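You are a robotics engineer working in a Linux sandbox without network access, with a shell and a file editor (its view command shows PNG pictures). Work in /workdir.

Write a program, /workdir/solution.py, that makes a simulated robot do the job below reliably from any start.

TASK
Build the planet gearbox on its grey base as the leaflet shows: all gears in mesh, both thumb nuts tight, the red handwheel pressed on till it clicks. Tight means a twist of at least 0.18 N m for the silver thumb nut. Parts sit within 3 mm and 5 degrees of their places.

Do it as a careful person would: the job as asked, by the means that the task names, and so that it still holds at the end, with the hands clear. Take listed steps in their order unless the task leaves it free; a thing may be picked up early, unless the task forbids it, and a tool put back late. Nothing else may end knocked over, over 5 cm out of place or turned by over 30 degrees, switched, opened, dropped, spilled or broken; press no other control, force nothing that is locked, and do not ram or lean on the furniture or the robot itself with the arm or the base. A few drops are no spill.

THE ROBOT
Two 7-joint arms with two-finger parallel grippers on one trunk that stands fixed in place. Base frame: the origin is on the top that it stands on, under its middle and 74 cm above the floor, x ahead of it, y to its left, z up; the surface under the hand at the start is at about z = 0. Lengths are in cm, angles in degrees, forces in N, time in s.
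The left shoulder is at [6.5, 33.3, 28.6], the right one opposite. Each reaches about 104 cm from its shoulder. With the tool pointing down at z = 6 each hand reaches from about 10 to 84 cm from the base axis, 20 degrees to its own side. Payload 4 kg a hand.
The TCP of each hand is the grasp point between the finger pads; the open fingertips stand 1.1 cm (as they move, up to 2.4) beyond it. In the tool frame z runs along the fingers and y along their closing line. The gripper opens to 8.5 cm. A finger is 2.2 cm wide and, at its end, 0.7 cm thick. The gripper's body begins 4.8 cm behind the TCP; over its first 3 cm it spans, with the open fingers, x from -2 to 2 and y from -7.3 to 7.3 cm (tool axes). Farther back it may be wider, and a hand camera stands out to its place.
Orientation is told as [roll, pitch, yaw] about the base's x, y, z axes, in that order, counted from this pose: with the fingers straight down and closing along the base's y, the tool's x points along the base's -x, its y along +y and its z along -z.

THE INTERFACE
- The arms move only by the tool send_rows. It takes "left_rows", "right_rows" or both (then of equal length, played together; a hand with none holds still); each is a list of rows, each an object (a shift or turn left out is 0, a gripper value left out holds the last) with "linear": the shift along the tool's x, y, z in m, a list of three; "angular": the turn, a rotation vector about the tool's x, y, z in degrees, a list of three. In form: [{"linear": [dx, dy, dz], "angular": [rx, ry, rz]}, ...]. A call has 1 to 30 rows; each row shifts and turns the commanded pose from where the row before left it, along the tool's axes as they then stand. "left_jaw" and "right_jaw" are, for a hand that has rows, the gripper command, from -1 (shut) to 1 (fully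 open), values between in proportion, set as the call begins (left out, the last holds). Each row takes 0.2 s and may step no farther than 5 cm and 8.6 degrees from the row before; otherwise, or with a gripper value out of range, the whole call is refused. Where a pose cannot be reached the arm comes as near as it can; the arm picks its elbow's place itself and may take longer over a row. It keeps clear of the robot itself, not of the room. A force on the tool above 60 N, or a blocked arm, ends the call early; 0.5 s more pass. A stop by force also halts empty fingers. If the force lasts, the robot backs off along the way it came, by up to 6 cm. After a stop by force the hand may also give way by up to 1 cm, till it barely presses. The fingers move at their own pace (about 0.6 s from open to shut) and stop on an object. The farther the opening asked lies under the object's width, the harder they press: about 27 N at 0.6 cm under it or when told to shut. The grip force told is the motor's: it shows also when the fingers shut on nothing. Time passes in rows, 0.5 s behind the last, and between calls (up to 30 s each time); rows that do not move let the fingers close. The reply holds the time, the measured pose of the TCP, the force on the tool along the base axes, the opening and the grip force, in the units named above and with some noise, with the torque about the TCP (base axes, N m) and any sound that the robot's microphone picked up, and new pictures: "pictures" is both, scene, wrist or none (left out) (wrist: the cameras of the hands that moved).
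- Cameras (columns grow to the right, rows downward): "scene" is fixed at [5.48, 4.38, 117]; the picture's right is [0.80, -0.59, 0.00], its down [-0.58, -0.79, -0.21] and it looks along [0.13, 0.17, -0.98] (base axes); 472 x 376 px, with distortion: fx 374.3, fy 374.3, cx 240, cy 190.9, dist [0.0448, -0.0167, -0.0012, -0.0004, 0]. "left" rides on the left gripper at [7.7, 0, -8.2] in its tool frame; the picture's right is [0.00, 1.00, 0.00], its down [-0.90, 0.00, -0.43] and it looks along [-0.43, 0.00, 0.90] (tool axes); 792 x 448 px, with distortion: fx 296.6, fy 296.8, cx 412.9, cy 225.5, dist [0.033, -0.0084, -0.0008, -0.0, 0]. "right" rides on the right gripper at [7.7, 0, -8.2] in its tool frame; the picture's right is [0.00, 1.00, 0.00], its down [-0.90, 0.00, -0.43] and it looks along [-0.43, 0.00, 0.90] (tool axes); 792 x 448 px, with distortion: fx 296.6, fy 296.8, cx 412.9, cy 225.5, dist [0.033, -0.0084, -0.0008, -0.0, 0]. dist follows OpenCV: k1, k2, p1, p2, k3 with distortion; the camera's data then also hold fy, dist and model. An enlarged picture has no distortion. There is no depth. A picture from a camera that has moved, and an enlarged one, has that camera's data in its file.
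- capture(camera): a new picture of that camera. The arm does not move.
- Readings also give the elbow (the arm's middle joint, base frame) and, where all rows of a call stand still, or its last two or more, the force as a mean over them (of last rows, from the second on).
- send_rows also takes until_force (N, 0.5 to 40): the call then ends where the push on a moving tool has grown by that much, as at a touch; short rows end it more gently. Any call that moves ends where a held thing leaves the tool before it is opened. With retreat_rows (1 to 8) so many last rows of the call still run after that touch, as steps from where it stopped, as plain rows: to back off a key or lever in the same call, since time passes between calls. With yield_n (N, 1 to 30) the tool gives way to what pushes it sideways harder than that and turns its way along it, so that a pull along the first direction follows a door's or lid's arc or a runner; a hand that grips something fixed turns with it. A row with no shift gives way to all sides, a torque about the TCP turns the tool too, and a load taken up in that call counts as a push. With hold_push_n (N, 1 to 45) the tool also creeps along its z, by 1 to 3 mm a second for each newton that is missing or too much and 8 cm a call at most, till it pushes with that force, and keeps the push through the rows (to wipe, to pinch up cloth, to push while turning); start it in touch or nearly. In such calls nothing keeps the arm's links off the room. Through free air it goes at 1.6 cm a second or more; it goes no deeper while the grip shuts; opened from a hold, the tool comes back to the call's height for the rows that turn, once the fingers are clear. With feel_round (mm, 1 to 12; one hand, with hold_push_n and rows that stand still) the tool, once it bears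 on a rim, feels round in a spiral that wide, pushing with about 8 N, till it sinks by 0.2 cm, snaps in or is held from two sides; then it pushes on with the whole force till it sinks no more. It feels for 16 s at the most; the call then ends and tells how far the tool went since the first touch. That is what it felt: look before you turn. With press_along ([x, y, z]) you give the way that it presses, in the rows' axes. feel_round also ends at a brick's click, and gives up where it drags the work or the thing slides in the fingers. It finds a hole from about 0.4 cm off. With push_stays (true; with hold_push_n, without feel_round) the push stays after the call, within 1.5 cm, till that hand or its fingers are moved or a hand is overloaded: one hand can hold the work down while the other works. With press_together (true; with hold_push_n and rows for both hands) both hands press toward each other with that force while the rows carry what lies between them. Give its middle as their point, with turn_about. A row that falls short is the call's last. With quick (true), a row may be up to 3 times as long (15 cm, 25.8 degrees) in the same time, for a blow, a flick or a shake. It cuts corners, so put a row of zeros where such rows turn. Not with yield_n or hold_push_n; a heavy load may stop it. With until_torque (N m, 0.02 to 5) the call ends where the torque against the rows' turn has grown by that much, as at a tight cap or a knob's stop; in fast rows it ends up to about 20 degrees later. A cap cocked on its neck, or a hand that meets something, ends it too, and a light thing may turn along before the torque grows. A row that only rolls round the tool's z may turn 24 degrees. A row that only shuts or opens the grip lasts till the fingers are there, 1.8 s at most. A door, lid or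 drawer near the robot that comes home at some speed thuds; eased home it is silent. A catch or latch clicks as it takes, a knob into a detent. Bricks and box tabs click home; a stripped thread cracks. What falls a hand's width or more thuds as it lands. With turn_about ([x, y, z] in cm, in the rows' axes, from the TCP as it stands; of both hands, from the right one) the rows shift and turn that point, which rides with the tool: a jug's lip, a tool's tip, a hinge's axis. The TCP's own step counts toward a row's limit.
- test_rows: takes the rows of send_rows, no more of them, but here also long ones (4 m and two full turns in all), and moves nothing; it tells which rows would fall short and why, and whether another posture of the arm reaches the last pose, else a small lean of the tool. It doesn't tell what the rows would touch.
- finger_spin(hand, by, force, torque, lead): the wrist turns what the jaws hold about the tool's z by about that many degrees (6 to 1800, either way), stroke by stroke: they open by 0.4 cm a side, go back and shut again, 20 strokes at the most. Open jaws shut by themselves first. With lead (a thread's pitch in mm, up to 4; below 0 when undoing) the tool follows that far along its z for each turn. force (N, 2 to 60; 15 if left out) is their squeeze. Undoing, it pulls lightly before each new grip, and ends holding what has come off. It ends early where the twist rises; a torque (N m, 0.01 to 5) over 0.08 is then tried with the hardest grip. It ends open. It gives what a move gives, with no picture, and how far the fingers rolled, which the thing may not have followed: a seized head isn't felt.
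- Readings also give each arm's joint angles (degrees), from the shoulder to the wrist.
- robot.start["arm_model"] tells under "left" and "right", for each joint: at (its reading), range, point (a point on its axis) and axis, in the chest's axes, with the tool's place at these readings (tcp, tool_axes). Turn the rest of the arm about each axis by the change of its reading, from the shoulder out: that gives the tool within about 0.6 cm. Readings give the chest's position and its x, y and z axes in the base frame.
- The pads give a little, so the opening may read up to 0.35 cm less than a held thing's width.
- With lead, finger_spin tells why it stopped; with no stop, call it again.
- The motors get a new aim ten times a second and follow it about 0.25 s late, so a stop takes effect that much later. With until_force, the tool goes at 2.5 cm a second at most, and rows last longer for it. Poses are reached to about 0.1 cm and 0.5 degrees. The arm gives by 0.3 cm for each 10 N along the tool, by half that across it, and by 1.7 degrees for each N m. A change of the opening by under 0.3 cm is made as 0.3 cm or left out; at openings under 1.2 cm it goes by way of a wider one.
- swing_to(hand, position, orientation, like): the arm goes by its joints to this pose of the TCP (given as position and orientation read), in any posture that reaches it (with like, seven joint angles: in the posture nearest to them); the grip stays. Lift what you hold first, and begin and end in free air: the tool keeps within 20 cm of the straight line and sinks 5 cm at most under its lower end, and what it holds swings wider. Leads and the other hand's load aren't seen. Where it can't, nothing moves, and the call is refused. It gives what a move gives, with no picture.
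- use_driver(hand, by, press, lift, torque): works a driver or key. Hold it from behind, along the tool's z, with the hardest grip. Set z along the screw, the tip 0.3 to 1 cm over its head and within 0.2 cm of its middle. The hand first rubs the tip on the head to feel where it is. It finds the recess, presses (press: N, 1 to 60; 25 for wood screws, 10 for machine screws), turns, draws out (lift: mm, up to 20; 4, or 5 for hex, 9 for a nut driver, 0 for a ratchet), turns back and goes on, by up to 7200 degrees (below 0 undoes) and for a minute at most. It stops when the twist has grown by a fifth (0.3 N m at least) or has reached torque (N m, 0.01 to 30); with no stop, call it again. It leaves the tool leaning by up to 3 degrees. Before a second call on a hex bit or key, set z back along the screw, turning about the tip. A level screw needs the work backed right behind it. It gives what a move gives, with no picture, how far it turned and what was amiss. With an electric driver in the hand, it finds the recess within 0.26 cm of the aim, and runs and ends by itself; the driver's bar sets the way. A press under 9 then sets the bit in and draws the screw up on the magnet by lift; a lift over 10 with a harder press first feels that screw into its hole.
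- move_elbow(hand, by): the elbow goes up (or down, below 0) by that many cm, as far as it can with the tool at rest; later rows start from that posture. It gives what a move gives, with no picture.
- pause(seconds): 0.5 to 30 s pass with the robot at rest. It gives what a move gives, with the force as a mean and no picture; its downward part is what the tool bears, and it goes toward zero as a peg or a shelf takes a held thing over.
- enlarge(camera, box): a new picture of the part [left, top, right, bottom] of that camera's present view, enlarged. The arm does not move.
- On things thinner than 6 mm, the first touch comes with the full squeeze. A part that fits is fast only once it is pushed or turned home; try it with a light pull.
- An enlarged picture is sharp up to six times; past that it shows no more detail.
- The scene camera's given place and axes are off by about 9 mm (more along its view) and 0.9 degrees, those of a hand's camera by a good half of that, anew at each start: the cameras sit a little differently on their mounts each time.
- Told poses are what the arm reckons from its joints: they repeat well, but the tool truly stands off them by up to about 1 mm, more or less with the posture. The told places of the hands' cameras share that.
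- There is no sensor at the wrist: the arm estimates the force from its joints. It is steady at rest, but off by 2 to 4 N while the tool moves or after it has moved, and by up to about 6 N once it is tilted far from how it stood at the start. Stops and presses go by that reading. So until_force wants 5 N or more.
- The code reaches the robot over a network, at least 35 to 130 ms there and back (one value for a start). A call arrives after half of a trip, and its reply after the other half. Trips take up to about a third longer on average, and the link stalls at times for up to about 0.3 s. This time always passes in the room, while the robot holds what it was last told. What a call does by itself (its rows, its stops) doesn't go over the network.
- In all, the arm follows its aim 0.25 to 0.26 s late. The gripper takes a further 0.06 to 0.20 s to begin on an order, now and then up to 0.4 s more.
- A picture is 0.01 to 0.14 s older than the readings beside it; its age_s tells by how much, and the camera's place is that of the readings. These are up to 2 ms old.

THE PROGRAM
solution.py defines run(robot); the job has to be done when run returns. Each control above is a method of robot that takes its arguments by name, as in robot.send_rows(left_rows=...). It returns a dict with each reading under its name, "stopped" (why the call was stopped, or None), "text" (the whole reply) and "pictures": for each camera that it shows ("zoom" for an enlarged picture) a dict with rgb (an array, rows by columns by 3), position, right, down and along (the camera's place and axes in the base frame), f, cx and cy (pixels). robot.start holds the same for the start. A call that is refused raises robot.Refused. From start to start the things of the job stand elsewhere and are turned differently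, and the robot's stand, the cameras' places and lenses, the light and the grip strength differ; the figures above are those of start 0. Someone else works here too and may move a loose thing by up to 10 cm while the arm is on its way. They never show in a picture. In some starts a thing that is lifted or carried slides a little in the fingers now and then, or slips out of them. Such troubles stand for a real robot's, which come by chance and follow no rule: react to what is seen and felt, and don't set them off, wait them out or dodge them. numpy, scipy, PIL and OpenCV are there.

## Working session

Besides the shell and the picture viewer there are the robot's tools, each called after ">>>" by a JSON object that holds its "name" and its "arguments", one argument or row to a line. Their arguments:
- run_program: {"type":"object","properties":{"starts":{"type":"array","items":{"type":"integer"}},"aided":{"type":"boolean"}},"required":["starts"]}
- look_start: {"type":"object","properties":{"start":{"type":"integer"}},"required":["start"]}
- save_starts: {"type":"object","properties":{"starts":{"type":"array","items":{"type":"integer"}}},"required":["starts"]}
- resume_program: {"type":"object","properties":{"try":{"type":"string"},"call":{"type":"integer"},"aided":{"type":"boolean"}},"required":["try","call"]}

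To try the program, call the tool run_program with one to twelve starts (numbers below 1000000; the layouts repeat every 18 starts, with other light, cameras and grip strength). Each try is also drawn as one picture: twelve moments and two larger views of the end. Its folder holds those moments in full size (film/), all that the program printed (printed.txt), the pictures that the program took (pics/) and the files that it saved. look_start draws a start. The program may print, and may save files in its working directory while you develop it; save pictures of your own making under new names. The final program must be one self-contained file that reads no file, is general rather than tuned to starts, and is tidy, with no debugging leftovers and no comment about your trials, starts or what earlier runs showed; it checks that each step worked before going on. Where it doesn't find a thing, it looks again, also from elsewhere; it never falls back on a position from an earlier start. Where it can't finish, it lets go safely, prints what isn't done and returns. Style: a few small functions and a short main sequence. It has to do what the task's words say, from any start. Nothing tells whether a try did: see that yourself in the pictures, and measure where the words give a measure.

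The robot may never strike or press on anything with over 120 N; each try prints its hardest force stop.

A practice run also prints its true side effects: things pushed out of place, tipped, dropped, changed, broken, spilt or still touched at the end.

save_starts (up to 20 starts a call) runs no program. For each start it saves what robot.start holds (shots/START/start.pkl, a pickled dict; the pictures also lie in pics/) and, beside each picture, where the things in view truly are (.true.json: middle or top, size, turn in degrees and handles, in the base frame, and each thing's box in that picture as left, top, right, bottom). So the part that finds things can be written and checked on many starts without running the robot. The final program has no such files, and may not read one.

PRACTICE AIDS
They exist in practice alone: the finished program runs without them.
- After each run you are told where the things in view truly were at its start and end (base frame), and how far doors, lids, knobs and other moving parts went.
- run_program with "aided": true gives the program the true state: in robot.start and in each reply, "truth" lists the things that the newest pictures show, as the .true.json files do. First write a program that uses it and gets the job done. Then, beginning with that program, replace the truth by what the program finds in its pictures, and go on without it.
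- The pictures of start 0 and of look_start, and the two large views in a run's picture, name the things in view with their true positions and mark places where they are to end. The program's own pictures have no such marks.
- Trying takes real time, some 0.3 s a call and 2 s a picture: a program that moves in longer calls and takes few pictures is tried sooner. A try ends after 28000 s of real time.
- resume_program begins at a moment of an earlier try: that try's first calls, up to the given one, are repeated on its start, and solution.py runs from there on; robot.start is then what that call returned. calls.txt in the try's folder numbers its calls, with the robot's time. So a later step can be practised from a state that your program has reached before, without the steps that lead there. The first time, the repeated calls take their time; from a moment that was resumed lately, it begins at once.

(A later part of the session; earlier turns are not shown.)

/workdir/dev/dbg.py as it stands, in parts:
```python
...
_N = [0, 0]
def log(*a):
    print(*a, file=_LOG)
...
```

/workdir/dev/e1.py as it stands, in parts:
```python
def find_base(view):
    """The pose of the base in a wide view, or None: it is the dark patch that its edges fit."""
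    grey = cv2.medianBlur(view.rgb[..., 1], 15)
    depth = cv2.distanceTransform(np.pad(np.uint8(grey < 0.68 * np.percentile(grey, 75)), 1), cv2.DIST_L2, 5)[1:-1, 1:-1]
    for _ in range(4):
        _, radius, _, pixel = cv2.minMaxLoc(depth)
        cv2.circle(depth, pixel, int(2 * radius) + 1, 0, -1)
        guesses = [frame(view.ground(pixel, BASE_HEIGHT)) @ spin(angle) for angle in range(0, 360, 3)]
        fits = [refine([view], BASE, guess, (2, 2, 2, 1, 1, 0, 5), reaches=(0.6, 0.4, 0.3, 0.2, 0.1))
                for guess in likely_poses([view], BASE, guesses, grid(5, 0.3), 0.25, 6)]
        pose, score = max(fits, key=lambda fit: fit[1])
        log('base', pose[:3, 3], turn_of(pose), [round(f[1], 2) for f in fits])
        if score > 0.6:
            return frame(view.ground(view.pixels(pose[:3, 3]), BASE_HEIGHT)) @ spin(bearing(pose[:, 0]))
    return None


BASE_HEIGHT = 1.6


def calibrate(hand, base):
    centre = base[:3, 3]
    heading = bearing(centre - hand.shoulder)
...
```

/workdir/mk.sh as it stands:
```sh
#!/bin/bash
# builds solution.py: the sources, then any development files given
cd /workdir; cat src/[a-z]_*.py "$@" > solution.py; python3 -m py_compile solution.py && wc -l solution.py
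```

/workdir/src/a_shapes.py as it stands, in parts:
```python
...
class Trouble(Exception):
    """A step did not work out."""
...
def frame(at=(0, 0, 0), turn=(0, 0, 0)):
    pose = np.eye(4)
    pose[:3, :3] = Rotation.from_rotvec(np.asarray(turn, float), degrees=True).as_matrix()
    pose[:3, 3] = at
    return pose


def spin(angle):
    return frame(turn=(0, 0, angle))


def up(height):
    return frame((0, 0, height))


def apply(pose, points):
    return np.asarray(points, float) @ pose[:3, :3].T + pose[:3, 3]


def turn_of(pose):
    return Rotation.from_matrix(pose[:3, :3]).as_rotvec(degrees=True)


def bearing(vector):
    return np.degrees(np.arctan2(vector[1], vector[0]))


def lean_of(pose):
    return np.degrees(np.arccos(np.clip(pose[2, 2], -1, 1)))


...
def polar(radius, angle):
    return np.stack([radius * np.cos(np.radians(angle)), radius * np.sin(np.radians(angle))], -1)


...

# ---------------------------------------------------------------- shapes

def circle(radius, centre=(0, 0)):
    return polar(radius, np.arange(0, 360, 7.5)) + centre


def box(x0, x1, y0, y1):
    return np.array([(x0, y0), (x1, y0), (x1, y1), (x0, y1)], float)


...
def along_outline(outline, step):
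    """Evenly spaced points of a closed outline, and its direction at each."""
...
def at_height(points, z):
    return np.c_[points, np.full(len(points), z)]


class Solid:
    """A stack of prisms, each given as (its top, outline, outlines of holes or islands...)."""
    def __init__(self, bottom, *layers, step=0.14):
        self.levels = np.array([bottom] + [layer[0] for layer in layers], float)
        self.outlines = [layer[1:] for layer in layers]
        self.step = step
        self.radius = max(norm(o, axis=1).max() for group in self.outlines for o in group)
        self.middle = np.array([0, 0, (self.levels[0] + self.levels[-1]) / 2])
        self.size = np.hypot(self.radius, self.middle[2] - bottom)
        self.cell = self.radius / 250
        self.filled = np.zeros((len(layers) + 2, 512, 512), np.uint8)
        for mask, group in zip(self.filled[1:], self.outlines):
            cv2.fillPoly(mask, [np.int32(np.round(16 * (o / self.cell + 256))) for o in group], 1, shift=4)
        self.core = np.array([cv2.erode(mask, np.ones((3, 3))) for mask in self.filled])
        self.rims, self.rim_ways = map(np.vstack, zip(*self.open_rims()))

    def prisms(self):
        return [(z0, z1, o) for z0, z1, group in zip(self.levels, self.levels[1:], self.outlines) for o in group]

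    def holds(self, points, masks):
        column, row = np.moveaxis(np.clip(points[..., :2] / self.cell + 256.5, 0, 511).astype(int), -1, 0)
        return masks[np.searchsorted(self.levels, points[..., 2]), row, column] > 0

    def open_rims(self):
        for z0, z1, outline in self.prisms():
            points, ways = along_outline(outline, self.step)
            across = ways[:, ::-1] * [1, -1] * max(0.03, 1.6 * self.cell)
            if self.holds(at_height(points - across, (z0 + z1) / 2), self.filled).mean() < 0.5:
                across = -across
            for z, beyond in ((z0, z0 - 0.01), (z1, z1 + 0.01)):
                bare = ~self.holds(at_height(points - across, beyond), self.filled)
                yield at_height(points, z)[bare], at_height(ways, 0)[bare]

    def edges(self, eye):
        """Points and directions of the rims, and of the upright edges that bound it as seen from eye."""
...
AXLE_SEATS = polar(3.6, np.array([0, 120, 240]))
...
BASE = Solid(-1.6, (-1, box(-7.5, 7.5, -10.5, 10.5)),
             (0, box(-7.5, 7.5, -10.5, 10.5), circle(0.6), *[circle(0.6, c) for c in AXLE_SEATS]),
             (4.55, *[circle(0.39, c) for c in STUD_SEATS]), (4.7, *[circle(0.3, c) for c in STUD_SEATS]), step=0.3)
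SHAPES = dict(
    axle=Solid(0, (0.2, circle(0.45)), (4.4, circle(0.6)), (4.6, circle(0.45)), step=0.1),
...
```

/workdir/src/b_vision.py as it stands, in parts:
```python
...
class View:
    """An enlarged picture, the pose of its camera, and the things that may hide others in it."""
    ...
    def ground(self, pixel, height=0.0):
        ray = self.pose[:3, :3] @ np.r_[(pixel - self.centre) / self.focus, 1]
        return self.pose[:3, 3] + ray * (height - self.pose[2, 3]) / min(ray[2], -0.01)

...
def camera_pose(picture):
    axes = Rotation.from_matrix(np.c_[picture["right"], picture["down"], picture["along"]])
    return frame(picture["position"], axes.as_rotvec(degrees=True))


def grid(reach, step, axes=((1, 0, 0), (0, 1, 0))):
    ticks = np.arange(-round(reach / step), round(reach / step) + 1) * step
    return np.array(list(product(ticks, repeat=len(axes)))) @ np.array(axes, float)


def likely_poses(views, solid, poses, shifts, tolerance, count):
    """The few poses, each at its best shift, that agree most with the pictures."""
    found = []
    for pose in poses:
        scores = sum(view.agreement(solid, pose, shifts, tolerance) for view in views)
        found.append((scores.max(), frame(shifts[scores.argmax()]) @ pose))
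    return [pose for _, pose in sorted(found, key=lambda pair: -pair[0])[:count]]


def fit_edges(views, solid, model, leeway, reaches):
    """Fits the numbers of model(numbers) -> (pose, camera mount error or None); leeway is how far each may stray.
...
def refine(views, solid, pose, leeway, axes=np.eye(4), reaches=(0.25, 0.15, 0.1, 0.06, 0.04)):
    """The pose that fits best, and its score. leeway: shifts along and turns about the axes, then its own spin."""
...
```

View /tmp/a.png

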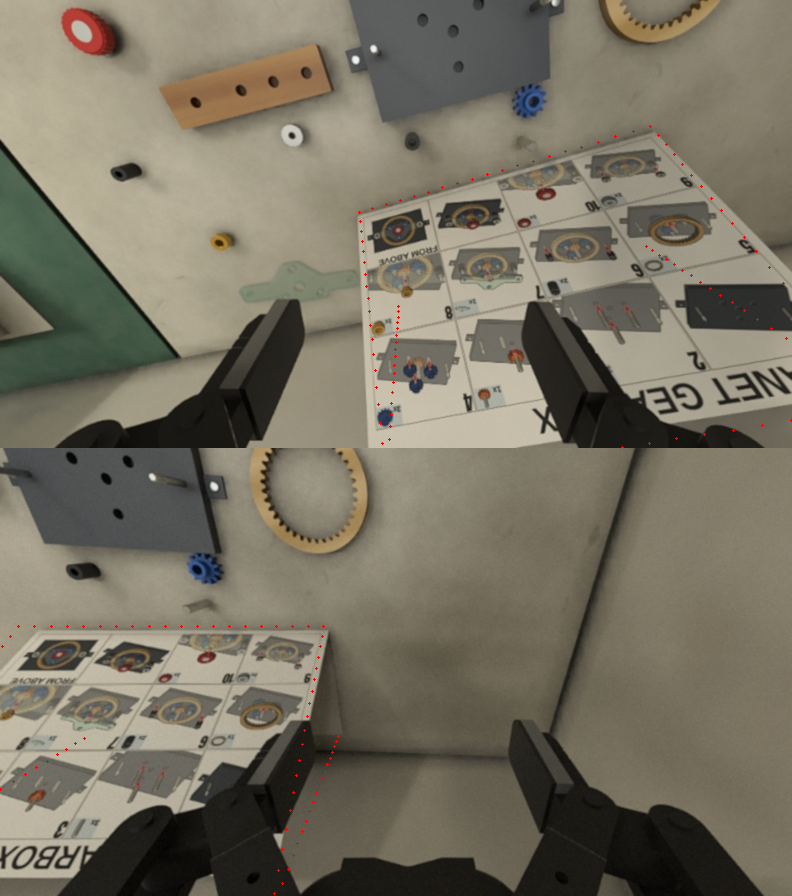

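```bash
cd /workdir && python3 - <<'EOF'
import re
s=open('src/a_shapes.py').read()
s=s.replace('''        self.rims, self.rim_ways = map(np.vstack, zip(*self.open_rims()))
''','''        self.rims, self.rim_ways = map(np.vstack, zip(*self.open_rims()))
        self.skin = np.vstack(list(self.face_points(max(0.4, 2.5 * step))))
''')
s=s.replace('''    def open_rims(self):''','''    def face_points(self, step):
        for z0, z1, outline in self.prisms():
            for z in np.linspace(z0, z1, int((z1 - z0) / step) + 2):
                yield at_height(along_outline(outline, step)[0], z)
        for z in self.levels[1:]:
            points = grid(self.radius, step) + (0, 0, z)
            yield points[self.holds(points - (0, 0, 0.01), self.filled) & ~self.holds(points + (0, 0, 0.01), self.filled)]

    def open_rims(self):''')
s=s.replace('''# ---------------------------------------------------------------- shapes
''','''def grid(reach, step, axes=((1, 0, 0), (0, 1, 0))):
    ticks = np.arange(-round(reach / step), round(reach / step) + 1) * step
    return np.array(list(product(ticks, repeat=len(axes)))) @ np.array(axes, float)


# ---------------------------------------------------------------- shapes
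''')
s=s.replace('''SHAPES = dict(''','''BASE_HEIGHT = 1.6
HOLDER = Solid(0, (1.6, box(-2.5, 2.5, -10, 10)), step=0.3)
LEAFLET = Solid(-21, (21, np.array([(-9.65, 0), (9.65, 0), (8.9, 26.5)])), step=0.6)
POST = Solid(0, (50, circle(5.5)), step=0.8)
SHAPES = dict(''')
open('src/a_shapes.py','w').write(s)
s=open('src/b_vision.py').read()
a=s.index('def grid(');b=s.index('def likely_poses')
open('src/b_vision.py','w').write(s[:a]+s[b:])
EOF
cat > src/c_arm.py <<'EOF'


# ---------------------------------------------------------------- the arms

DOWN = frame(turn=(180, 0, 0))
OPEN = 8.5


def tool_pose(at, heading, tilt=0):
    """Fingers down, the camera on the side of heading; tilt swings the fingers away from that side."""
    return frame(at) @ spin(heading) @ pitch(tilt) @ DOWN


def pitch(angle):
    return frame(turn=(0, angle, 0))


def fingertip(gap):
    """How far the fingertips stand beyond the TCP."""
    return np.sqrt(5.75 ** 2 - (gap / 2 - 0.55) ** 2) - 3.3


def hand_boxes(gap):
    """The room that the hand takes, as (low corner, high corner) in the tool frame; y stands for both sides."""
    tip, pad = fingertip(gap), gap / 2
    return np.array([[(-1.1, pad, tip - 1.2), (1.1, pad + 0.8, tip)], [(-1.2, pad, tip - 3.8), (1.2, pad + 1.5, tip - 1.2)],
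                     [(-2, pad, -4.8), (2, pad + 3.5, tip - 3.8)], [(-2.3, 0, -7.8), (2.3, 7.6, -4.5)],
                     [(-6.3, 0, -38), (6.3, 7.6, -7.8)], [(2, 0, -14), (11.3, 4.2, -6)]])


def fingers_solid(gap):
    tip, pad = fingertip(gap), max(gap / 2, 0.05)
    return Solid(-8, *[(z, box(-x, x, pad, pad + y), box(-x, x, -pad - y, -pad))
                       for z, x, y in ((tip - 3.8, 2, 5), (tip - 1.2, 1.15, 1.5), (tip + 0.05, 1.15, 0.9))], step=2)


def between(start, goal, share):
    pose = start @ frame(turn=turn_of(inv(start) @ goal) * share)
    pose[:3, 3] += (goal - start)[:3, 3] * share
    return pose


class Hand:
    def __init__(self, robot, name, readings):
        self.robot, self.name, self.readings = robot, name, readings
        model = robot.start["arm_model"][name]
        joints = np.array(model["point"] + [model["tcp"]]) + robot.start["chest position"]
        self.shoulder = np.r_[joints[0, :2], joints[1, 2]]
        self.links = norm(joints[[3, 5, 7]] - joints[[1, 3, 5]], axis=1)
        self.side = np.sign(model["axis"][0][2])
        self.lens = robot.start["pictures"][name]
        self.mount = inv(self.pose) @ camera_pose(self.lens)
        self.mount_error = np.eye(4)
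        self.base = None
        self.load = None

    def read(self, what):
        return np.array(self.readings[f"{self.name}_{what}"], float)

    @property
    def pose(self):
        turn = Rotation.from_euler("xyz", self.read("orientation"), degrees=True).as_rotvec(degrees=True)
        return frame(self.read("position"), turn) @ DOWN @ spin(180)

    @property
    def gap(self):
        return float(self.read("finger_gap"))

    def call(self, control, **arguments):
        reply = getattr(self.robot, control)(**arguments)
        self.readings.update(reply)
        return reply

    def posture(self, tool):
        """The arm's angles for a tool pose with the elbow straight up: swivel, stoop, bend, twist, nod and roll."""
        upper, fore, last = self.links
        wrist = apply(tool, (0, 0, -last)) - self.shoulder
        bend = np.degrees(np.arccos(np.clip((wrist @ wrist - upper ** 2 - fore ** 2) / (2 * upper * fore), -1, 1)))
        stoop = bearing((wrist[2], norm(wrist[:2]))) - bearing(polar(fore, bend) + (upper, 0))
        rest = inv(spin(bearing(wrist)) @ pitch(stoop + bend)) @ tool
        return np.array([bearing(wrist), stoop, bend, bearing(rest[:2, 2]), lean_of(rest), bearing(rest[2, :2] * [1, -1])])

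    def slack(self, tool):
        """By how many degrees the arm stays within its ranges at a tool pose."""
        angles = self.posture(tool)
        return min(*(angles - (-130, -40, 18, -120, 12, -162)), *((130, 90, 141, 120, 112, 162) - angles))

    def joints_at(self, tool):
        """Where the elbow and the wrist are at a tool pose."""
        swivel, stoop = self.posture(tool)[:2]
        elbow = self.shoulder + apply(spin(swivel) @ pitch(stoop), (0, 0, self.links[0]))
        return np.array([elbow, apply(tool, (0, 0, -self.links[2]))])

    def arc(self, start, goal, step):
        """Poses at most step cm apart that lead round the shoulder from start to goal."""
        ends = [pose[:3, 3] - self.shoulder for pose in (start, goal)]
        ends = np.array([[norm(end[:2]), bearing(end), end[2], *self.posture(pose)] for end, pose in zip(ends, (start, goal))])
        length = norm((ends[1] - ends[0])[:3] * (1, np.radians(ends[:, 0].max()), 1))
        count = int(max(length, 0.1 * abs(ends[1] - ends[0])[3:].max()) / step) + 1
        return [frame(self.shoulder + np.r_[polar(out, angle), z]) @ spin(swivel) @ pitch(stoop + bend) @ spin(twist)
                @ pitch(nod) @ spin(roll + 180)
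                for out, angle, z, swivel, stoop, bend, twist, nod, roll in np.linspace(*ends, count + 1)[1:]]

    def send(self, rows, **options):
        if "gap" in options:
            options[f"{self.name}_jaw"] = float(np.clip(2 * options.pop("gap") / OPEN - 1, -1, 1))
        return self.call("send_rows", **{f"{self.name}_rows": rows}, **options)

    def follow(self, poses, **options):
        """Goes through the poses, a row to each."""
        steps = [inv(a) @ b for a, b in zip([self.pose] + poses, poses)]
        rows = [dict(linear=(step[:3, 3] / 100).tolist(), angular=turn_of(step).tolist()) for step in steps]
        for first in range(0, len(rows), 28):
            reply = self.send(rows[first:first + 28] + [{}] * 2, **options)
            if reply["stopped"]:
                break
        return reply

    def move(self, goal, step=1.5, **options):
        """Goes straight to a pose nearby, at most step cm to a row."""
        start = self.pose
        count = int(max(norm((goal - start)[:3, 3]) / step, norm(turn_of(inv(start) @ goal)) / 6)) + 1
        return self.follow([between(start, goal, (k + 1) / count) for k in range(count)], **options)

    def swing(self, goal):
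        """Goes to a pose by the joints, and ends with the elbow straight up."""
        swivel, stoop, bend, twist, nod, roll = self.posture(goal)
        like = [self.side * swivel, stoop, 0, bend, -self.side * twist, nod, -self.side * roll]
        turn = Rotation.from_matrix((goal @ spin(180) @ DOWN)[:3, :3]).as_euler("xyz", degrees=True)
        return self.call("swing_to", hand=self.name, position=goal[:3, 3].tolist(), orientation=turn.tolist(),
                         like=np.array(like).tolist())

    def set_gap(self, gap):
        return self.send([{}] * 4, gap=gap)

    def look(self, point, size, screens=()):
        """An enlarged picture that shows about size cm round a point."""
        self.call("pause", seconds=0.5)
        seen = apply(inv(self.pose @ self.mount @ self.mount_error), point)
        limit = np.array(self.lens["rgb"].shape[1::-1])
        half = np.clip(size / 2 * self.lens["f"] / seen[2], limit[1] / 12, limit[1] / 2.2) * limit / limit[1]
        centre = np.clip(self.lens["f"] * seen[:2] / seen[2] + (self.lens["cx"], self.lens["cy"]), half, limit - half)
        reply = self.call("enlarge", camera=self.name, box=np.r_[centre - half, centre + half].astype(int).tolist())
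        return View(reply["pictures"]["zoom"], self.mount_error, [(fingers_solid(self.gap), self.pose), *screens])
EOF
cat > src/d_bench.py <<'EOF'


# ---------------------------------------------------------------- the bench, and ways across it

BENCH = np.array([40, 60])


@dataclass(eq=False)
class Thing:
    kind: str
    pose: np.ndarray
    fitted: bool = False

    @property
    def solid(self):
        return {**SHAPES, **FIXTURES}[self.kind]

    @property
    def middle(self):
        return apply(self.pose, self.solid.middle)

    @property
    def skin(self):
        return apply(self.pose, self.solid.skin)


class Bench:
    """What is known of the bench: the base stands in its middle, and walls rise at its far and left edges."""

    def __init__(self, hands, base):
        self.hands, self.base = hands, base
        posts = [(*hand.shoulder[:2], 0) for hand in hands] + [(-1, 0, 0)]
        self.things = [Thing("base", base), *[Thing("post", frame(at)) for at in posts]]

    def loose(self, kind):
        return [thing for thing in self.things if thing.kind == kind and not thing.fitted]

    def fitted(self, kind):
        return [thing for thing in self.things if thing.kind == kind and thing.fitted]

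    def screens(self, point, but=()):
        return [(thing.solid, thing.pose) for thing in self.things
                if thing not in but and norm((thing.middle - point)[:2]) < thing.solid.size + 12]

    def obstacles(self, hand, but=()):
        other = self.hands[hand is self.hands[0]]
        return np.vstack([apply(other.pose @ up(-48), POST.skin * (1.6, 1.6, 1))] +
                         [thing.skin for thing in self.things if thing not in but])

    def from_walls(self, points):
        return (BENCH - apply(inv(self.base), points)[:, :2]).min()

    def clearance(self, hand, tool, gap, obstacles, load=None):
        """How far the arm at a tool pose keeps from the room; load holds the points of a part in the tool frame."""
        boxes = hand_boxes(gap)
        if load is not None:
            boxes = np.r_[boxes, [[load.min(0) * (1, 0, 1), np.where((0, 1, 0), abs(load).max(0), load.max(0))]]]
        corners = np.array([corner for low, high in boxes for corner in product(*zip(low, high))])
        corners = apply(tool, np.vstack([corners, corners * (1, -1, 1)]))
        points = apply(inv(tool), obstacles)
        points = points[(abs(points - (0, 0, -14)) < (16, 16, 26)).all(1)]
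        points[:, 1] = abs(points[:, 1])
        outside = np.maximum(boxes[:, :1] - points, points - boxes[:, 1:])
        distances = norm(np.maximum(outside, 0), axis=2) + np.minimum(outside.max(2), 0)
        elbow_room = 4 * (self.from_walls(hand.joints_at(tool)) - 7)
        return min(distances.min(initial=3), self.from_walls(corners), 10 * corners[:, 2].min(), elbow_room)

    def allows(self, hand, tool, gap, obstacles, margin, load=None):
        return hand.slack(tool) > 0 and self.clearance(hand, tool, gap, obstacles, load) > margin


def raised(pose, height):
    return up(max(0, height - pose[2, 3])) @ pose


def route(bench, hand, goal):
    """The corners of a free way to goal: up, across, perhaps by a point well within reach, and down."""
    start, obstacles = hand.pose, bench.obstacles(hand)
    load = None if hand.load is None else apply(hand.load.pose, hand.load.solid.skin)
    gap = hand.gap

    def room(tool):
        return bench.clearance(hand, tool, gap, obstacles, load) if hand.slack(tool) > -3 else -9

    margin = min(1.5, room(start) - 0.3, room(goal) - 0.3)
    detours = [[]] + [[tool_pose(hand.shoulder * (1, 1, 0) + np.r_[polar(36, angle), 0], angle)]
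                      for angle in np.linspace(hand.posture(start)[0], hand.posture(goal)[0], 3)[[1, 0, 2]]]
    for detour, height in product(detours, (0, 11, 14, 18, 24, 31, 38)):
        corners = [start, *[raised(pose, height) for pose in (start, *detour, goal)], goal]
        legs = [(a, b) for a, b in zip(corners, corners[1:]) if abs(a - b).max() > 0.01]
        if all(room(pose) > margin for leg in legs for pose in hand.arc(*leg, 2.0)):
            return legs
    raise Trouble(f"the {hand.name} hand has no free way")


def travel(bench, hand, goal):
    """Brings a hand to a pose in free air, with the other hand out of its way."""
    other = bench.hands[hand is bench.hands[0]]
    if other.pose[2, 3] < PARK_HEIGHT - 2:
        park(bench, other)
    swing_along(hand, route(bench, hand, goal))


def swing_along(hand, legs):
    for leg in legs:
        for pose in hand.arc(*leg, 18):
            reply = hand.swing(pose)
            if reply["stopped"]:
                raise Trouble(f"the {hand.name} arm was stopped: {reply['stopped']}")


PARK_HEIGHT = 48


def park(bench, hand):
    """Lifts a hand high, as far out to its own side as the wall lets it."""
    obstacles = bench.obstacles(hand)
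    for angle in np.sign(hand.shoulder[1]) * np.arange(60, -30, -6):
        goal = tool_pose((*hand.shoulder[:2] + polar(42, angle), PARK_HEIGHT), angle)
        if bench.allows(hand, goal, OPEN, obstacles, 2.5):
            return swing_along(hand, route(bench, hand, goal))
    raise Trouble(f"the {hand.name} hand has no place to wait")
EOF
python3 - <<'EOF'
s=open('/workdir/src/a_shapes.py').read()
s=s.replace('''HOLDER = Solid(0, (1.6, box(-2.5, 2.5, -10, 10)), step=0.3)
LEAFLET = Solid(-21, (21, np.array([(-9.65, 0), (9.65, 0), (8.9, 26.5)])), step=0.6)
POST = Solid(0, (50, circle(5.5)), step=0.8)
''','''POST = Solid(0, (50, circle(5.5)), step=0.8)
FIXTURES = dict(base=BASE, post=POST, holder=Solid(0, (1.6, box(-2.5, 2.5, -10, 10)), step=0.3),
                leaflet=Solid(-21, (21, np.array([(-9.65, 0), (9.65, 0), (8.9, 26.5)])), step=0.6))
''')
open('/workdir/src/a_shapes.py','w').write(s)
EOF
cat > dev/t8.py <<'EOF'
from dv import *
class R: pass
r=R(); r.start=pickle.load(open('/workdir/shots/11/start.pkl','rb'))
rd=dict(r.start); hands=[Hand(r,n,rd) for n in ('left','right')]
for k,s in {**SHAPES,**FIXTURES}.items(): print(k,len(s.skin),end='; ')
h=hands[1]; print(h.links,h.shoulder)
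a=tool_pose((30,-20,10),20,10); b=tool_pose((20,-70,20),-100,-20)
print(abs(h.arc(a,b,18)[-1]-b).max(),len(h.arc(a,b,18)))
B=Bench(hands,frame((34.3,-17.5,1.6)))
t=time.time(); o=B.obstacles(h); print(len(o),time.time()-t)
t=time.time(); print([B.clearance(h,a,2,o) for _ in range(10)][0],(time.time()-t)/10)
t=time.time(); print(len(route(B,h,b)),time.time()-t)
for hh in hands:
  for ang in (60,30,0,-10,-20):
    g=tool_pose((*hh.shoulder[:2] + polar(42, ang), PARK_HEIGHT), ang); print(hh.name,ang,hh.posture(g),B.clearance(hh,g,8.5,B.obstacles(hh)))
EOF
cd dev && python3 t8.py
```

```text
axle 145; sun 513; planet 420; ring 1056; spacer 200; plate 571; bush 214; nut 211; wheel 431; base 1209; post 480; holder 457; leaflet 1686; [42.08 31.44 30.95] [  6.   -33.    28.57]
2.498001805406602e-16 4
3129 0.00018405914306640625
-2.029398452197647 0.0011434078216552735
1 0.009709358215332031
left 60 [ 60.    16.9   54.32  -0.   108.78   0.  ] -135.4922678357857
left 30 [ 30.    16.9   54.32  -0.   108.78  -0.  ] -74.0
left 0 [  0.    16.9   54.32  -0.   108.78   0.  ] 1.75
left -10 [-10.    16.9   54.32  -0.   108.78   0.  ] 3.0
left -20 [-20.    16.9   54.32  -0.   108.78  -0.  ] 3.0
right 60 [ 60.    16.89  54.34  -0.   108.77   0.  ] 3.0
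right 30 [ 30.    16.89  54.34  -0.   108.77  -0.  ] -3.264971814954807
right 0 [  0.    16.89  54.34  -0.   108.77   0.  ] 3.0
right -10 [-10.    16.89  54.34  -0.   108.77   0.  ] 3.0
right -20 [-20.    16.89  54.34  -0.   108.77   0.  ] 3.0
```

```bash
cd /workdir && cat > src/e_base.py <<'EOF'


# ---------------------------------------------------------------- the base, and the cameras' true places

def base_in(view):
    """The pose of the base in a wide view, or None: it is the dark patch that its edges fit."""
    grey = cv2.medianBlur(view.rgb[..., 1], 15)
    depth = cv2.distanceTransform(np.pad(np.uint8(grey < 0.68 * np.percentile(grey, 75)), 1), cv2.DIST_L2, 5)[1:-1, 1:-1]
    for _ in range(4):
        _, radius, _, pixel = cv2.minMaxLoc(depth)
        cv2.circle(depth, pixel, int(2 * radius) + 1, 0, -1)
        guesses = [frame(view.ground(pixel, BASE_HEIGHT)) @ spin(angle) for angle in range(0, 360, 3)]
        pose, score = max((refine([view], BASE, guess, (2, 2, 2, 1, 1, 0, 5), reaches=(0.6, 0.4, 0.3, 0.2, 0.1))
                           for guess in likely_poses([view], BASE, guesses, grid(5, 0.3), 0.25, 6)), key=lambda fit: fit[1])
        if score > 0.6:
            return frame(view.ground(view.pixels(pose[:3, 3]), BASE_HEIGHT)) @ spin(bearing(pose[:, 0]))
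    return None


def find_base(hands):
    """Raises both hands in front of the robot and looks down for the base."""
    for hand in hands:
        hand.move(raised(hand.pose, 38), step=3)
    for hand in sorted(hands, key=lambda hand: -abs(hand.pose[1, 3])):
        hand.swing(tool_pose((36, 0.75 * hand.shoulder[1], 38), 0))
    for size, across, hand in product((42, 60), (0, 15, -15), hands):
        base = base_in(hand.look((30, hand.pose[1, 3] / 2 + across, 0), size))
        if base is not None:
            return base
    raise Trouble("the base is not to be seen")


def calibrate(bench, hand):
    """Looks at the base from all round, to learn where this hand's camera sits and where this hand has the base."""
    centre, views, seen = bench.base[:3, 3], [], []
    obstacles = bench.obstacles(hand)
    for turn, tilt, aside, back in ((-130, 0, 0, 15), (-65, 20, 2, 13), (0, 0, -3, 14), (65, -20, 3, 13), (130, 0, 0, 12), (40, 0, 0, 10)):
        poses = [tool_pose(centre, bearing(centre - hand.shoulder) + turn, tilt * share) @ frame((0, aside, -back))
                 for share in (1, -1, 0)]
        for pose in [pose for pose in poses if bench.allows(hand, pose, OPEN, obstacles, 2)][:1]:
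            travel(bench, hand, pose)
            view = hand.look(centre, 17)
            guess = likely_poses([view], BASE, [bench.base @ up(z) for z in range(-2, 3)], grid(3, 0.2), 0.2, 1)[0]
            base, score = refine([view], BASE, guess, (2, 2, 2, 2, 2, 0, 3), reaches=(0.6, 0.4, 0.3, 0.2, 0.1))
            if score > 0.5:
                views.append(view)
                seen.append(view.pixels(apply(base, BASE.rims[::20])))
    if len(views) < 4:
        raise Trouble(f"the {hand.name} camera does not make out the base")

    def model(numbers):
        return bench.base @ frame(numbers[:3], numbers[3:6]), frame(numbers[6:9], numbers[9:])

    def misfit(numbers):
        base, error = model(numbers)
        pixels = [view.pixels(apply(base, BASE.rims[::20]), view.told @ error) for view in views]
        return np.r_[np.ravel(np.subtract(pixels, seen)) / 3, numbers / leeway]

    leeway = np.array([3, 3, 0.01, 0.03, 0.03, 3, 0.8, 0.8, 1.5, 0.8, 0.8, 0.8])
    rough = least_squares(misfit, np.zeros(12), loss="soft_l1").x
    fine, _ = fit_edges(views, BASE, lambda numbers: model(rough + numbers), leeway, (0.15, 0.1, 0.05, 0.05))
    hand.base, hand.mount_error = model(rough + fine)
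    bench.base = bench.things[0].pose = hand.base
EOF
cat > src/f_parts.py <<'EOF'


# ---------------------------------------------------------------- the parts

@dataclass
class Kind:
    count: int
    period: float      # the turn after which it looks the same again; 0 if it is round
    tips: tuple        # where the fingertips' middle is when it is gripped
    width: float       # its width there
    level: float       # the height of its seat over the base
    entry: float       # how high over its seat it first meets the gearbox


KINDS = dict(
    axle=Kind(3, 0, (0, 0, 2.2), 1.2, -1.0, 1.0),
    sun=Kind(1, 30, (0, 0, 3.6), 1.2, -1.0, 1.0),
    planet=Kind(3, 30, (0, 0, 1.35), 2.08, 0.0, 3.6),
    ring=Kind(1, 10, (6.05, 0, 0.25), 1.7, 0.0, 1.2),
    spacer=Kind(2, 0, (0, 0, 0.9), 2.0, 0.0, 4.7),
    plate=Kind(1, 360, (0.9, 0, 0.15), 7.8, 2.5, 3.0),
    bush=Kind(1, 0, (0, 0, 1.0), 2.6, 2.5, 3.0),
    nut=Kind(2, 0, (0, 0, 0.6), 2.76, 3.4, 1.3),
    wheel=Kind(1, 0, (0, 0, 1.1), 4.34, 4.2, 1.3),
)


def spins(kind):
    """Turns of a part that are worth telling apart in a picture."""
    period = KINDS[kind].period
    return np.arange(0, period, 25 / SHAPES[kind].radius / (1 if period == 360 else 2)) if period else [0]


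def viewpoints(bench, hand, point, back):
    """Tool poses from which the camera sees a point, the handiest first."""
    obstacles, now = bench.obstacles(hand), hand.posture(hand.pose)[5]
    poses = [(abs(tilt) * 20 + more * 60, tool_pose(point, heading, tilt) @ up(-back - more))
             for heading, tilt, more in product(range(0, 360, 20), (0, 20, -20, 35, -35), (0, 4))]
    for _, pose in sorted(poses, key=lambda pair: pair[0] + abs(hand.posture(pair[1])[5] - now)):
        if bench.allows(hand, pose, OPEN, obstacles, 1.5):
            yield pose


def look_at(bench, hand, part):
    return hand.look(part.middle, 2 * part.solid.size + 3, bench.screens(part.middle, but=[part]))


def upright_in(views, part, reach):
    """The best fit of a part that stands about where it is thought to."""
    guesses = [frame(part.pose[:3, 3]) @ spin(angle) for angle in spins(part.kind)]
    leeway = (0.5, 0.5, 0.15, 0.5, 0.5, 0, 5 * bool(KINDS[part.kind].period))
    return max((refine(views, part.solid, guess, leeway) for guess in
                likely_poses(views, part.solid, guesses, grid(reach, 0.08), 0.1, 3)), key=lambda fit: fit[1])


def measure(bench, hand, part, hover):
    """Looks at a part from the side and then from the hover pose, and corrects its pose."""
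    side = next((pose for pose in viewpoints(bench, hand, part.middle, 6 + part.solid.size)
                 if 60 < abs(hand.posture(pose)[5] - hand.posture(hover)[5]) < 130), None)
    views = []
    for pose in [hover] if side is None else [side, hover]:
        travel(bench, hand, pose)
        views.append(look_at(bench, hand, part))
    pose, score = upright_in(views, part, 1.6)
    log('MEASURE', part.kind, pose[:3, 3], turn_of(pose), round(score, 2), 'moved', (pose - part.pose)[:3, 3])
    if score < 0.35:
        raise Trouble(f"a {part.kind} is not where it was")
    part.pose = pose
EOF
cat > src/g_grip.py <<'EOF'


# ---------------------------------------------------------------- gripping

@dataclass
class Plan:
    hand: Hand
    tool: np.ndarray
    gap: float
    cost: float


def grip(kind, turn, side, tilt):
    """A tool pose in the frame of the part that it grips."""
    lean = abs(np.sin(np.radians(tilt)))
    at = np.add(KINDS[kind].tips, (0, 0, 1.3 * lean))
    return spin(turn) @ tool_pose(at, side, tilt) @ up(0.45 * lean - fingertip(KINDS[kind].width))


def strain(bench, hand, tool, gap, obstacles):
    """How awkward it is to bring the hand down to a tool pose; infinite if it cannot be done."""
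    slack = min(hand.slack(up(height) @ tool) for height in (0, 6))
    room = min(bench.clearance(hand, up(height) @ tool, gap, obstacles) for height in (0, 1.5, 3, 6)) if slack > 1 else 0
    return 10 / min(room, 1.2) + 40 / min(slack, 12) + abs(hand.posture(tool)[5]) / 100 if room > 0.12 else np.inf


def best_goal(bench, hand, kind, held, goals):
    """The cost of the best of the goals for a part that is held so in the tool frame, and that goal."""
    obstacles = bench.obstacles(hand, but=[thing for thing in bench.loose(kind) if norm(thing.middle[:2] - goals[0][:2, 3]) < 1])
    costs = [strain(bench, hand, goal @ inv(held), min(KINDS[kind].width + 0.8, OPEN), obstacles) for goal in goals]
    return min(costs), goals[np.argmin(costs)]


def plan_grip(bench, part, goals, hands, tilts):
    """The best way to grip a part so that it can be put down in one of the goal poses, or None."""
    kind, plans = KINDS[part.kind], []
    turns = [0] if kind.period == 360 else range(0, 360, 15)
    for tilt in tilts:
        for hand, side in product(hands, (90, -90) if kind.tips[0] else (0,)):
            obstacles = bench.obstacles(hand, but=[part])
            options = [Plan(hand, tool, gap, strain(bench, hand, tool, gap, obstacles) + extra)
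                       for gap, extra in ((min(kind.width + 1.6, OPEN), 0), (kind.width + 0.7, 8))
                       for tool in [part.pose @ grip(part.kind, turn, side, tilt) for turn in turns]]
            plan = min(options, key=lambda option: option.cost)
            if plan.cost < np.inf:
                plan.cost += abs(tilt) + best_goal(bench, hand, part.kind, inv(plan.tool) @ part.pose, goals)[0]
                plans.append(plan)
        if any(plan.cost < 35 + abs(tilt) for plan in plans):
            break
    return min((plan for plan in plans if plan.cost < np.inf), key=lambda plan: plan.cost, default=None)


def check_load(bench, hand):
    """Looks how the part sits in the fingers."""
    load, tool = hand.load, hand.pose
    if not -0.5 < hand.gap - KINDS[load.kind].width < 0.3:
        raise Trouble(f"the {load.kind} is not in the fingers")
    view = hand.look(apply(tool, load.middle), 2 * load.solid.size + 1)
    pose, score = refine([view], load.solid, tool @ load.pose, (0.1, 0.1, 0.03, 0.5, 1, 0, 3 * bool(KINDS[load.kind].period)), tool)
    log('LOAD', load.kind, (inv(tool) @ pose)[:3, 3], 'change', (inv(tool) @ pose - load.pose)[:3, 3], turn_of(inv(load.pose) @ inv(tool) @ pose), round(score, 2))
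    load.pose = inv(tool) @ pose


def pick(bench, part, plan):
    hand = plan.hand
    hand.set_gap(plan.gap)
    travel(bench, hand, up(part.solid.levels[-1] - KINDS[part.kind].tips[2] + 1.5) @ plan.tool)
    hand.move(up(0.6) @ plan.tool, step=0.5, until_force=8)
    if hand.move(plan.tool, step=0.3, until_force=8)["stopped"]:
        raise Trouble(f"the fingers met something at the {part.kind}")
    held = inv(hand.pose) @ part.pose
    hand.set_gap(0)
    bench.things.remove(part)
    hand.load = Thing(part.kind, held)
    hand.move(up(2) @ hand.pose, step=0.7)
    check_load(bench, hand)


def fetch(bench, kind, goals):
    part = min(bench.loose(kind), key=lambda thing: norm(thing.middle - bench.base[:3, 3]))
    plan = plan_grip(bench, part, goals, bench.hands, (0, 12, -12, 24, -24))
    plan.hand.set_gap(OPEN)
    measure(bench, plan.hand, part, up(4 + part.solid.size) @ plan.tool)
    plan = plan_grip(bench, part, goals, [plan.hand], (0, 12, -12, 24, -24))
    log('PLAN', kind, plan.hand.name, plan.hand.posture(plan.tool), lean_of(plan.tool @ DOWN), plan.gap, plan.cost)
    pick(bench, part, plan)
    return plan.hand
EOF
cat > src/h_fit.py <<'EOF'


# ---------------------------------------------------------------- fitting

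def seats(base, kind, place, phase=0.0):
    """All the poses that put a part in its place on the base."""
    return [base @ frame((*place, KINDS[kind].level)) @ spin(phase + turn) for turn in range(0, 360, KINDS[kind].period or 15)]


def height_over(hand, goal):
    return (hand.pose @ hand.load.pose - goal)[2, 3]


def hover(bench, hand, goals):
    """Brings the held part just over its seat, and returns the seat."""
    kind = KINDS[hand.load.kind]
    _, goal = best_goal(bench, hand, hand.load.kind, hand.load.pose, goals)
    travel(bench, hand, up(kind.entry + 2) @ goal @ inv(hand.load.pose))
    check_load(bench, hand)
    for height in (0.9, 0.5, 0.25):
        hand.move(up(kind.entry + height) @ goal @ inv(hand.load.pose), step=0.4)
        log('   off', (hand.pose @ hand.load.pose - goal)[:3, 3], turn_of(inv(goal) @ hand.pose @ hand.load.pose))
    return goal


def lower(hand, goal):
    reply = hand.move(up(-0.25) @ goal @ inv(hand.load.pose), step=0.15, until_force=6)
    log('   low', (hand.pose @ hand.load.pose - goal)[:3, 3], turn_of(inv(goal) @ hand.pose @ hand.load.pose), reply['text'][:150] if reply['stopped'] else '')
    return height_over(hand, goal)


def release(bench, hand):
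    part = Thing(hand.load.kind, hand.pose @ hand.load.pose, True)
    hand.set_gap(min(KINDS[part.kind].width + 0.8, OPEN))
    hand.load = None
    bench.things.append(part)
    hand.move(up(5) @ hand.pose, step=0.8)
    return part


def fit(bench, kind, place, phase=0.0):
    hand = fetch(bench, kind, seats(bench.base, kind, place, phase))
    goal = hover(bench, hand, seats(hand.base, kind, place, phase))
    if lower(hand, goal) > 0.2:
        reply = hand.send([{}] * 3, hold_push_n=10, feel_round=3)
        log('   felt', height_over(hand, goal), reply['text'][:200])
    part = release(bench, hand)
    hand.set_gap(OPEN)
    part.pose = goal
    pose, score = refine([look_at(bench, hand, part)], part.solid, goal, (0.1, 0.1, 0.3, 1, 1, 0, 3 * bool(KINDS[kind].period)))
    log('FITTED', kind, (pose - goal)[:3, 3], turn_of(inv(goal) @ pose), round(score, 2))
    part.pose = pose
    return part
EOF
cat > dev/state.py <<'EOF'


def save(bench, tag):
    hs = [{k: v for k, v in h.__dict__.items() if k not in ('robot', 'readings', 'load')} for h in bench.hands]
    loads = [h.load and dict(h.load.__dict__) for h in bench.hands]
    extra = {k: v for k, v in bench.__dict__.items() if k not in ('hands', 'things')}
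    _pk.dump((hs, loads, extra, [dict(t.__dict__) for t in bench.things], _N), open(f's_{tag}.pkl', 'wb'))
    log('SAVE', tag, 'call', _N[1])


def restore(robot, path):
    hs, loads, extra, things, n = _pk.load(open(path, 'rb'))
    _N[:] = n
    readings, hands = dict(robot.start), []
    for d, l in zip(hs, loads):
        h = Hand.__new__(Hand); h.__dict__.update(d, robot=robot, readings=readings, load=l and Thing(**l)); hands.append(h)
    bench = Bench.__new__(Bench); bench.__dict__.update(extra, hands=hands, things=[Thing(**t) for t in things])
    return bench


def from_truth(bench, truth):
    names = dict(axle='steel axle', sun='sun gear', planet='planet gear', ring='ring gear', spacer='spacer', plate='bridge plate', bush='bush', nut='thumb nut', wheel='handwheel', holder='holder', leaflet='gearbox leaflet')
    for t in truth:
        for kind, name in names.items():
            if name in t['name']:
                pose = frame((*t['centre'][:2], 0)) @ spin(t['yaw'] + 90)
                if kind == 'plate': pose = pose @ frame((-0.9, 0, 0))
                if kind == 'leaflet': pose = pose @ frame(turn=(90, 0, 0))
                if not any(x.kind == kind and norm(x.pose[:2, 3] - pose[:2, 3]) < 1 for x in bench.things):
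                    bench.things.append(Thing(kind, pose))
EOF
cat > dev/e2.py <<'EOF'


def run(robot):
    readings = dict(robot.start)
    hands = [Hand(robot, name, readings) for name in ("left", "right")]
    bench = Bench(hands, find_base(hands))
    for cam in ('left', 'right', 'scene'):
        t = hands[0].call('capture', camera=cam)['truth']
        from_truth(bench, t['things'] if isinstance(t, dict) else t)
    t = robot.start['truth']
    from_truth(bench, t['things'] if isinstance(t, dict) else t)
    log([(t.kind, t.pose[:2, 3]) for t in bench.things])
    for hand in hands:
        calibrate(bench, hand)
        log('CAL', hand.base[:3, 3], turn_of(hand.base), hand.mount_error[:3, 3], turn_of(hand.mount_error))
    save(bench, 'cal')
    for place in AXLE_SEATS:
        fit(bench, 'axle', place)
    fit(bench, 'sun', (0, 0))
    save(bench, 'sun')
EOF
./mk.sh dev/dbg.py dev/state.py dev/e2.py
```

```text
955 solution.py
```

>>> {"name": "run_program", "arguments": {
  "starts": [1],
  "aided": true
}}

```text
start 1: the program crashed; ended at 69 s after 32 calls; force stops 0; side effects: none; picture: runs/009_start1/film.png
truly, at the start (base frame, cm): steel axle middle [37.9, -28.8, 2.3], turned 49.0 degrees; blue planet gear middle [24.1, 52.1, 1.2], turned -130.0 degrees; steel axle middle [42.3, -17.3, 2.3], turned -113.0 degrees; blue planet gear middle [21.0, 26.8, 1.2], turned -150.0 degrees; steel axle middle [45.8, 10.2, 2.3], turned -43.0 degrees; blue planet gear middle [32.6, 51.2, 1.2], turned 13.0 degrees; orange sun gear middle [46.7, 1.7, 3.3], turned -12.0 degrees; plywood ring gear middle [37.7, 36.9, 0.7], turned 161.0 degrees; clear bridge plate middle [55.3, -13.0, 0.5], turned -148.0 degrees; black spacer middle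 [22.3, -20.7, 1.3], turned 170.0 degrees; black spacer middle [40.7, -5.6, 1.3], turned -117.0 degrees; brass collar bush middle [19.5, 3.9, 0.9], turned -29.0 degrees; silver thumb nut middle [16.7, -13.7, 0.9], turned -127.0 degrees; silver thumb nut middle [14.5, -7.3, 0.9], turned 103.0 degrees; red handwheel middle [47.9, -26.2, 1.2], turned -21.0 degrees; gearbox leaflet middle [61.6, 20.8, 13.3], turned -92.0 degrees
truly, at the end (base frame, cm): steel axle middle [37.9, -28.8, 2.3], turned 49.0 degrees; blue planet gear middle [24.1, 52.1, 1.2], turned -130.0 degrees; steel axle middle [42.3, -17.3, 2.3], turned -113.0 degrees; blue planet gear middle [21.0, 26.8, 1.2], turned -150.0 degrees; steel axle middle [45.8, 10.2, 2.3], turned -43.0 degrees; blue planet gear middle [32.6, 51.2, 1.2], turned 13.0 degrees; orange sun gear middle [46.7, 1.7, 3.3], turned -12.0 degrees; plywood ring gear middle [37.7, 36.9, 0.7], turned 161.0 degrees; clear bridge plate middle [55.3, -13.0, 0.5], turned -148.0 degrees; black spacer middle [22.3, -20.7, 1.3], turned 170.0 degrees; black spacer middle [40.7, -5.6, 1.3], turned -117.0 degrees; brass collar bush middle [19.5, 3.9, 0.9], turned -29.0 degrees; silver thumb nut middle [16.7, -13.7, 0.9], turned -127.0 degrees; silver thumb nut middle [14.5, -7.3, 0.9], turned 103.0 degrees; red handwheel middle [47.9, -26.2, 1.2], turned -21.0 degrees; gearbox leaflet middle [61.6, 20.8, 13.3], turned -92.0 degrees
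Traceback (most recent call last):
  File "solution.py", line 949, in run
    calibrate(bench, hand)
    ~~~~~~~~~^^^^^^^^^^^^^
  File "solution.py", line 650, in calibrate
    raise Trouble(f"the {hand.name} camera does not make out the base")
<run_path>.Trouble: the right camera does not make out the base
```

```bash
cd /workdir && cut -c1-220 runs/009_start1/log.txt; head -5 runs/009_start1/calls.txt | cut -c1-200; wc -l src/*
```

```text
    #1 1.6 l send_5  [44.33, 12.16, 38.0] [0.0, 0.0, -0.1] F [-0.25, -1.2, 0.34] g 8.53 0.0 j [9, 19, -30, 72, 10, 91, 143]  
    #2 3.3 r send_6  [48.21, -25.16, 37.97] [0.0, 0.0, -0.1] F [-0.57, 1.9, 1.31] g 8.53 0.0 j [-30, 30, -71, 73, 28, 96, 144]  
    #3 12.0 r swing0  [36.01, -24.73, 38.02] [-0.1, -0.1, -180.0] F [1.1, 0.3, -0.2] g 8.53 0.1 j [4, 0, -11, 93, 0, 87, -15]  
    #4 20.7 l swing0  [35.99, 24.78, 37.98] [0.0, 0.2, 179.8] F [2.5, -2.5, -1.8] g 8.53 0.0 j [9, 0, -6, 94, 0, 87, -15]  
  look v001 left find_base [30.   12.39  0.  ] 42
[('base', array([34.1 , 12.82])), ('post', array([ 6.01, 33.01])), ('post', array([  6.01, -32.99])), ('post', array([-1.,  0.])), ('axle', array([ 37.9, -28.8])), ('planet', array([24.1, 52.1])), ('axle', array([ 42.3, 
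    #10 24.8 r swing0  [39.76, -35.05, 40.55] [-0.3, 0.0, 164.9] F [0.1, -0.2, -0.5] g 8.53 0.1 j [-5, 3, -2, 85, 0, 92, -11]  
    #11 26.5 r swing0  [39.77, -46.9, 42.96] [-0.2, -0.1, 150.2] F [0.5, 0.4, 1.2] g 8.53 0.0 j [-22, 7, 2, 76, 0, 97, -7]  
    #12 28.1 r swing0  [35.53, -58.87, 45.47] [0.0, -0.1, 135.0] F [1.5, 0.9, 0.3] g 8.53 0.1 j [-41, 12, 1, 66, 0, 102, -3]  
    #13 29.7 r swing0  [26.99, -69.36, 47.96] [-0.3, -0.1, 120.0] F [-0.3, 2.4, 0.2] g 8.53 0.1 j [-60, 17, 1, 54, -1, 109, 1]  
    #14 34.1 l swing0  [35.61, 18.83, 27.3] [0.0, 0.0, 96.8] F [0.2, 1.2, 1.7] g 8.53 0.1 j [23, 5, -3, 108, 0, 67, 58]  
    #15 38.5 l swing0  [34.08, 12.85, 16.63] [0.0, 0.0, 14.4] F [-0.3, 0.1, 0.9] g 8.53 0.0 j [36, 16, 1, 117, 0, 47, 130]  
  look v002 left calibrate [34.1  12.82  1.6 ] 17
    #18 45.7 l swing0  [31.37, 8.83, 13.83] [0.0, -19.8, 79.0] F [1.6, -0.3, -0.4] g 8.53 0.0 j [55, 28, -1, 108, 17, 59, 34]  
  look v003 left calibrate [34.1  12.82  1.6 ] 17
    #21 49.2 l swing0  [35.9, 15.29, 15.6] [-0.1, 0.1, 144.4] F [1.2, -0.2, 0.9] g 8.53 0.1 j [31, 17, 1, 118, 0, 45, 5]  
  look v004 left calibrate [34.1  12.82  1.6 ] 17
    #24 57.4 l swing0  [31.71, 8.07, 13.8] [0.1, 19.8, -150.6] F [-0.2, -0.7, 0.5] g 8.53 0.1 j [62, 21, 2, 121, 30, 41, -113]  
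  look v005 left calibrate [34.1  12.82  1.6 ] 17
    #27 61.1 l swing0  [34.11, 12.78, 13.6] [0.0, -0.1, -85.6] F [0.2, -2.2, 0.2] g 8.53 0.0 j [36, 19, 1, 120, -1, 41, -129]  
  look v006 left calibrate [34.1  12.82  1.6 ] 17
    #30 67.7 l swing0  [34.12, 12.85, 11.6] [0.1, -0.1, -175.5] F [1.1, -1.7, 1.6] g 8.53 0.2 j [35, 22, 0, 121, 0, 37, -40]  
  look v007 left calibrate [34.1  12.82  1.6 ] 17
CAL [34.28 12.57  1.6 ] [-0.03  0.05  0.06] [ 0.21 -0.46  0.58] [-0.13  0.18  0.02]
1 1.6 s send_rows
2 3.3 s send_rows
3 12.0 s swing_to
4 20.7 s swing_to
5 21.7 s pause
  189 src/a_shapes.py
  146 src/b_vision.py
  144 src/c_arm.py
  122 src/d_bench.py
   63 src/e_base.py
   68 src/f_parts.py
   87 src/g_grip.py
   53 src/h_fit.py
  872 total
```

```bash
cd /workdir && python3 - <<'EOF'
s=open('src/d_bench.py').read()
s=s.replace('''        other = self.hands[hand is self.hands[0]]
        return np.vstack([apply(other.pose @ up(-48), POST.skin * (1.6, 1.6, 1))] +
                         [thing.skin for thing in self.things if thing not in but])
''','''        waiting = [apply(other.pose @ up(-48), POST.skin * (1.6, 1.6, 1)) for other in self.hands
                   if other is not hand and parked(other)]
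        return np.vstack(waiting + [thing.skin for thing in self.things if thing not in but])
''')
s=s.replace('''    other = bench.hands[hand is bench.hands[0]]
    if other.pose[2, 3] < PARK_HEIGHT - 2:
        park(bench, other)
''','''    for other in bench.hands:
        if other is not hand and not parked(other):
            park(bench, other)
''')
s=s.replace('''PARK_HEIGHT = 48


''','''def parked(hand):
    return hand.pose[2, 3] > PARK_HEIGHT - 2


''')
s=s.replace('BENCH = np.array([40, 60])\n','BENCH = np.array([40, 60])\nPARK_HEIGHT = 48\n')
open('src/d_bench.py','w').write(s)
EOF
./mk.sh dev/dbg.py dev/state.py dev/e2.py
```

```text
957 solution.py
```

>>> {"name": "run_program", "arguments": {
  "starts": [1],
  "aided": true
}}

```text
start 1: the program ran to its end; ended at 322 s after 195 calls; force stops 0; side effects: none; picture: runs/010_start1/film.png
truly, at the start (base frame, cm): steel axle middle [37.9, -28.8, 2.3], turned 49.0 degrees; blue planet gear middle [24.1, 52.1, 1.2], turned -130.0 degrees; steel axle middle [42.3, -17.3, 2.3], turned -113.0 degrees; blue planet gear middle [21.0, 26.8, 1.2], turned -150.0 degrees; steel axle middle [45.8, 10.2, 2.3], turned -43.0 degrees; blue planet gear middle [32.6, 51.2, 1.2], turned 13.0 degrees; orange sun gear middle [46.7, 1.7, 3.3], turned -12.0 degrees; plywood ring gear middle [37.7, 36.9, 0.7], turned 161.0 degrees; clear bridge plate middle [55.3, -13.0, 0.5], turned -148.0 degrees; black spacer middle [22.3, -20.7, 1.3], turned 170.0 degrees; black spacer middle [40.7, -5.6, 1.3], turned -117.0 degrees; brass collar bush middle [19.5, 3.9, 0.9], turned -29.0 degrees; silver thumb nut middle [16.7, -13.7, 0.9], turned -127.0 degrees; silver thumb nut middle [14.5,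 -7.3, 0.9], turned 103.0 degrees; red handwheel middle [47.9, -26.2, 1.2], turned -21.0 degrees; gearbox leaflet middle [61.6, 20.8, 13.3], turned -92.0 degrees
truly, at the end (base frame, cm): steel axle middle [32.5, 9.4, 2.7], turned 65.0 degrees; blue planet gear middle [24.1, 52.1, 1.2], turned -130.0 degrees; steel axle middle [32.5, 15.6, 2.7], turned -83.0 degrees; blue planet gear middle [21.0, 26.8, 1.2], turned -150.0 degrees; steel axle middle [37.9, 12.5, 2.7], turned -28.0 degrees; blue planet gear middle [32.6, 51.2, 1.2], turned 13.0 degrees; orange sun gear middle [34.3, 12.5, 3.9], turned -60.0 degrees; plywood ring gear middle [37.7, 36.9, 0.7], turned 161.0 degrees; clear bridge plate middle [55.3, -13.0, 0.5], turned -148.0 degrees; black spacer middle [22.3, -20.7, 1.3], turned 170.0 degrees; black spacer middle [40.7, -5.6, 1.3], turned -117.0 degrees; brass collar bush middle [19.5, 3.9, 0.9], turned -29.0 degrees; silver thumb nut middle [16.7, -13.7, 0.9], turned -127.0 degrees; silver thumb nut middle [14.5, -7.3, 0.9], turned 103.0 degrees; red handwheel middle [47.9, -26.2, 1.2], turned -21.0 degrees; axle holder middle [34.3, -13.0, 0.8], turned -90.0 degrees
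```

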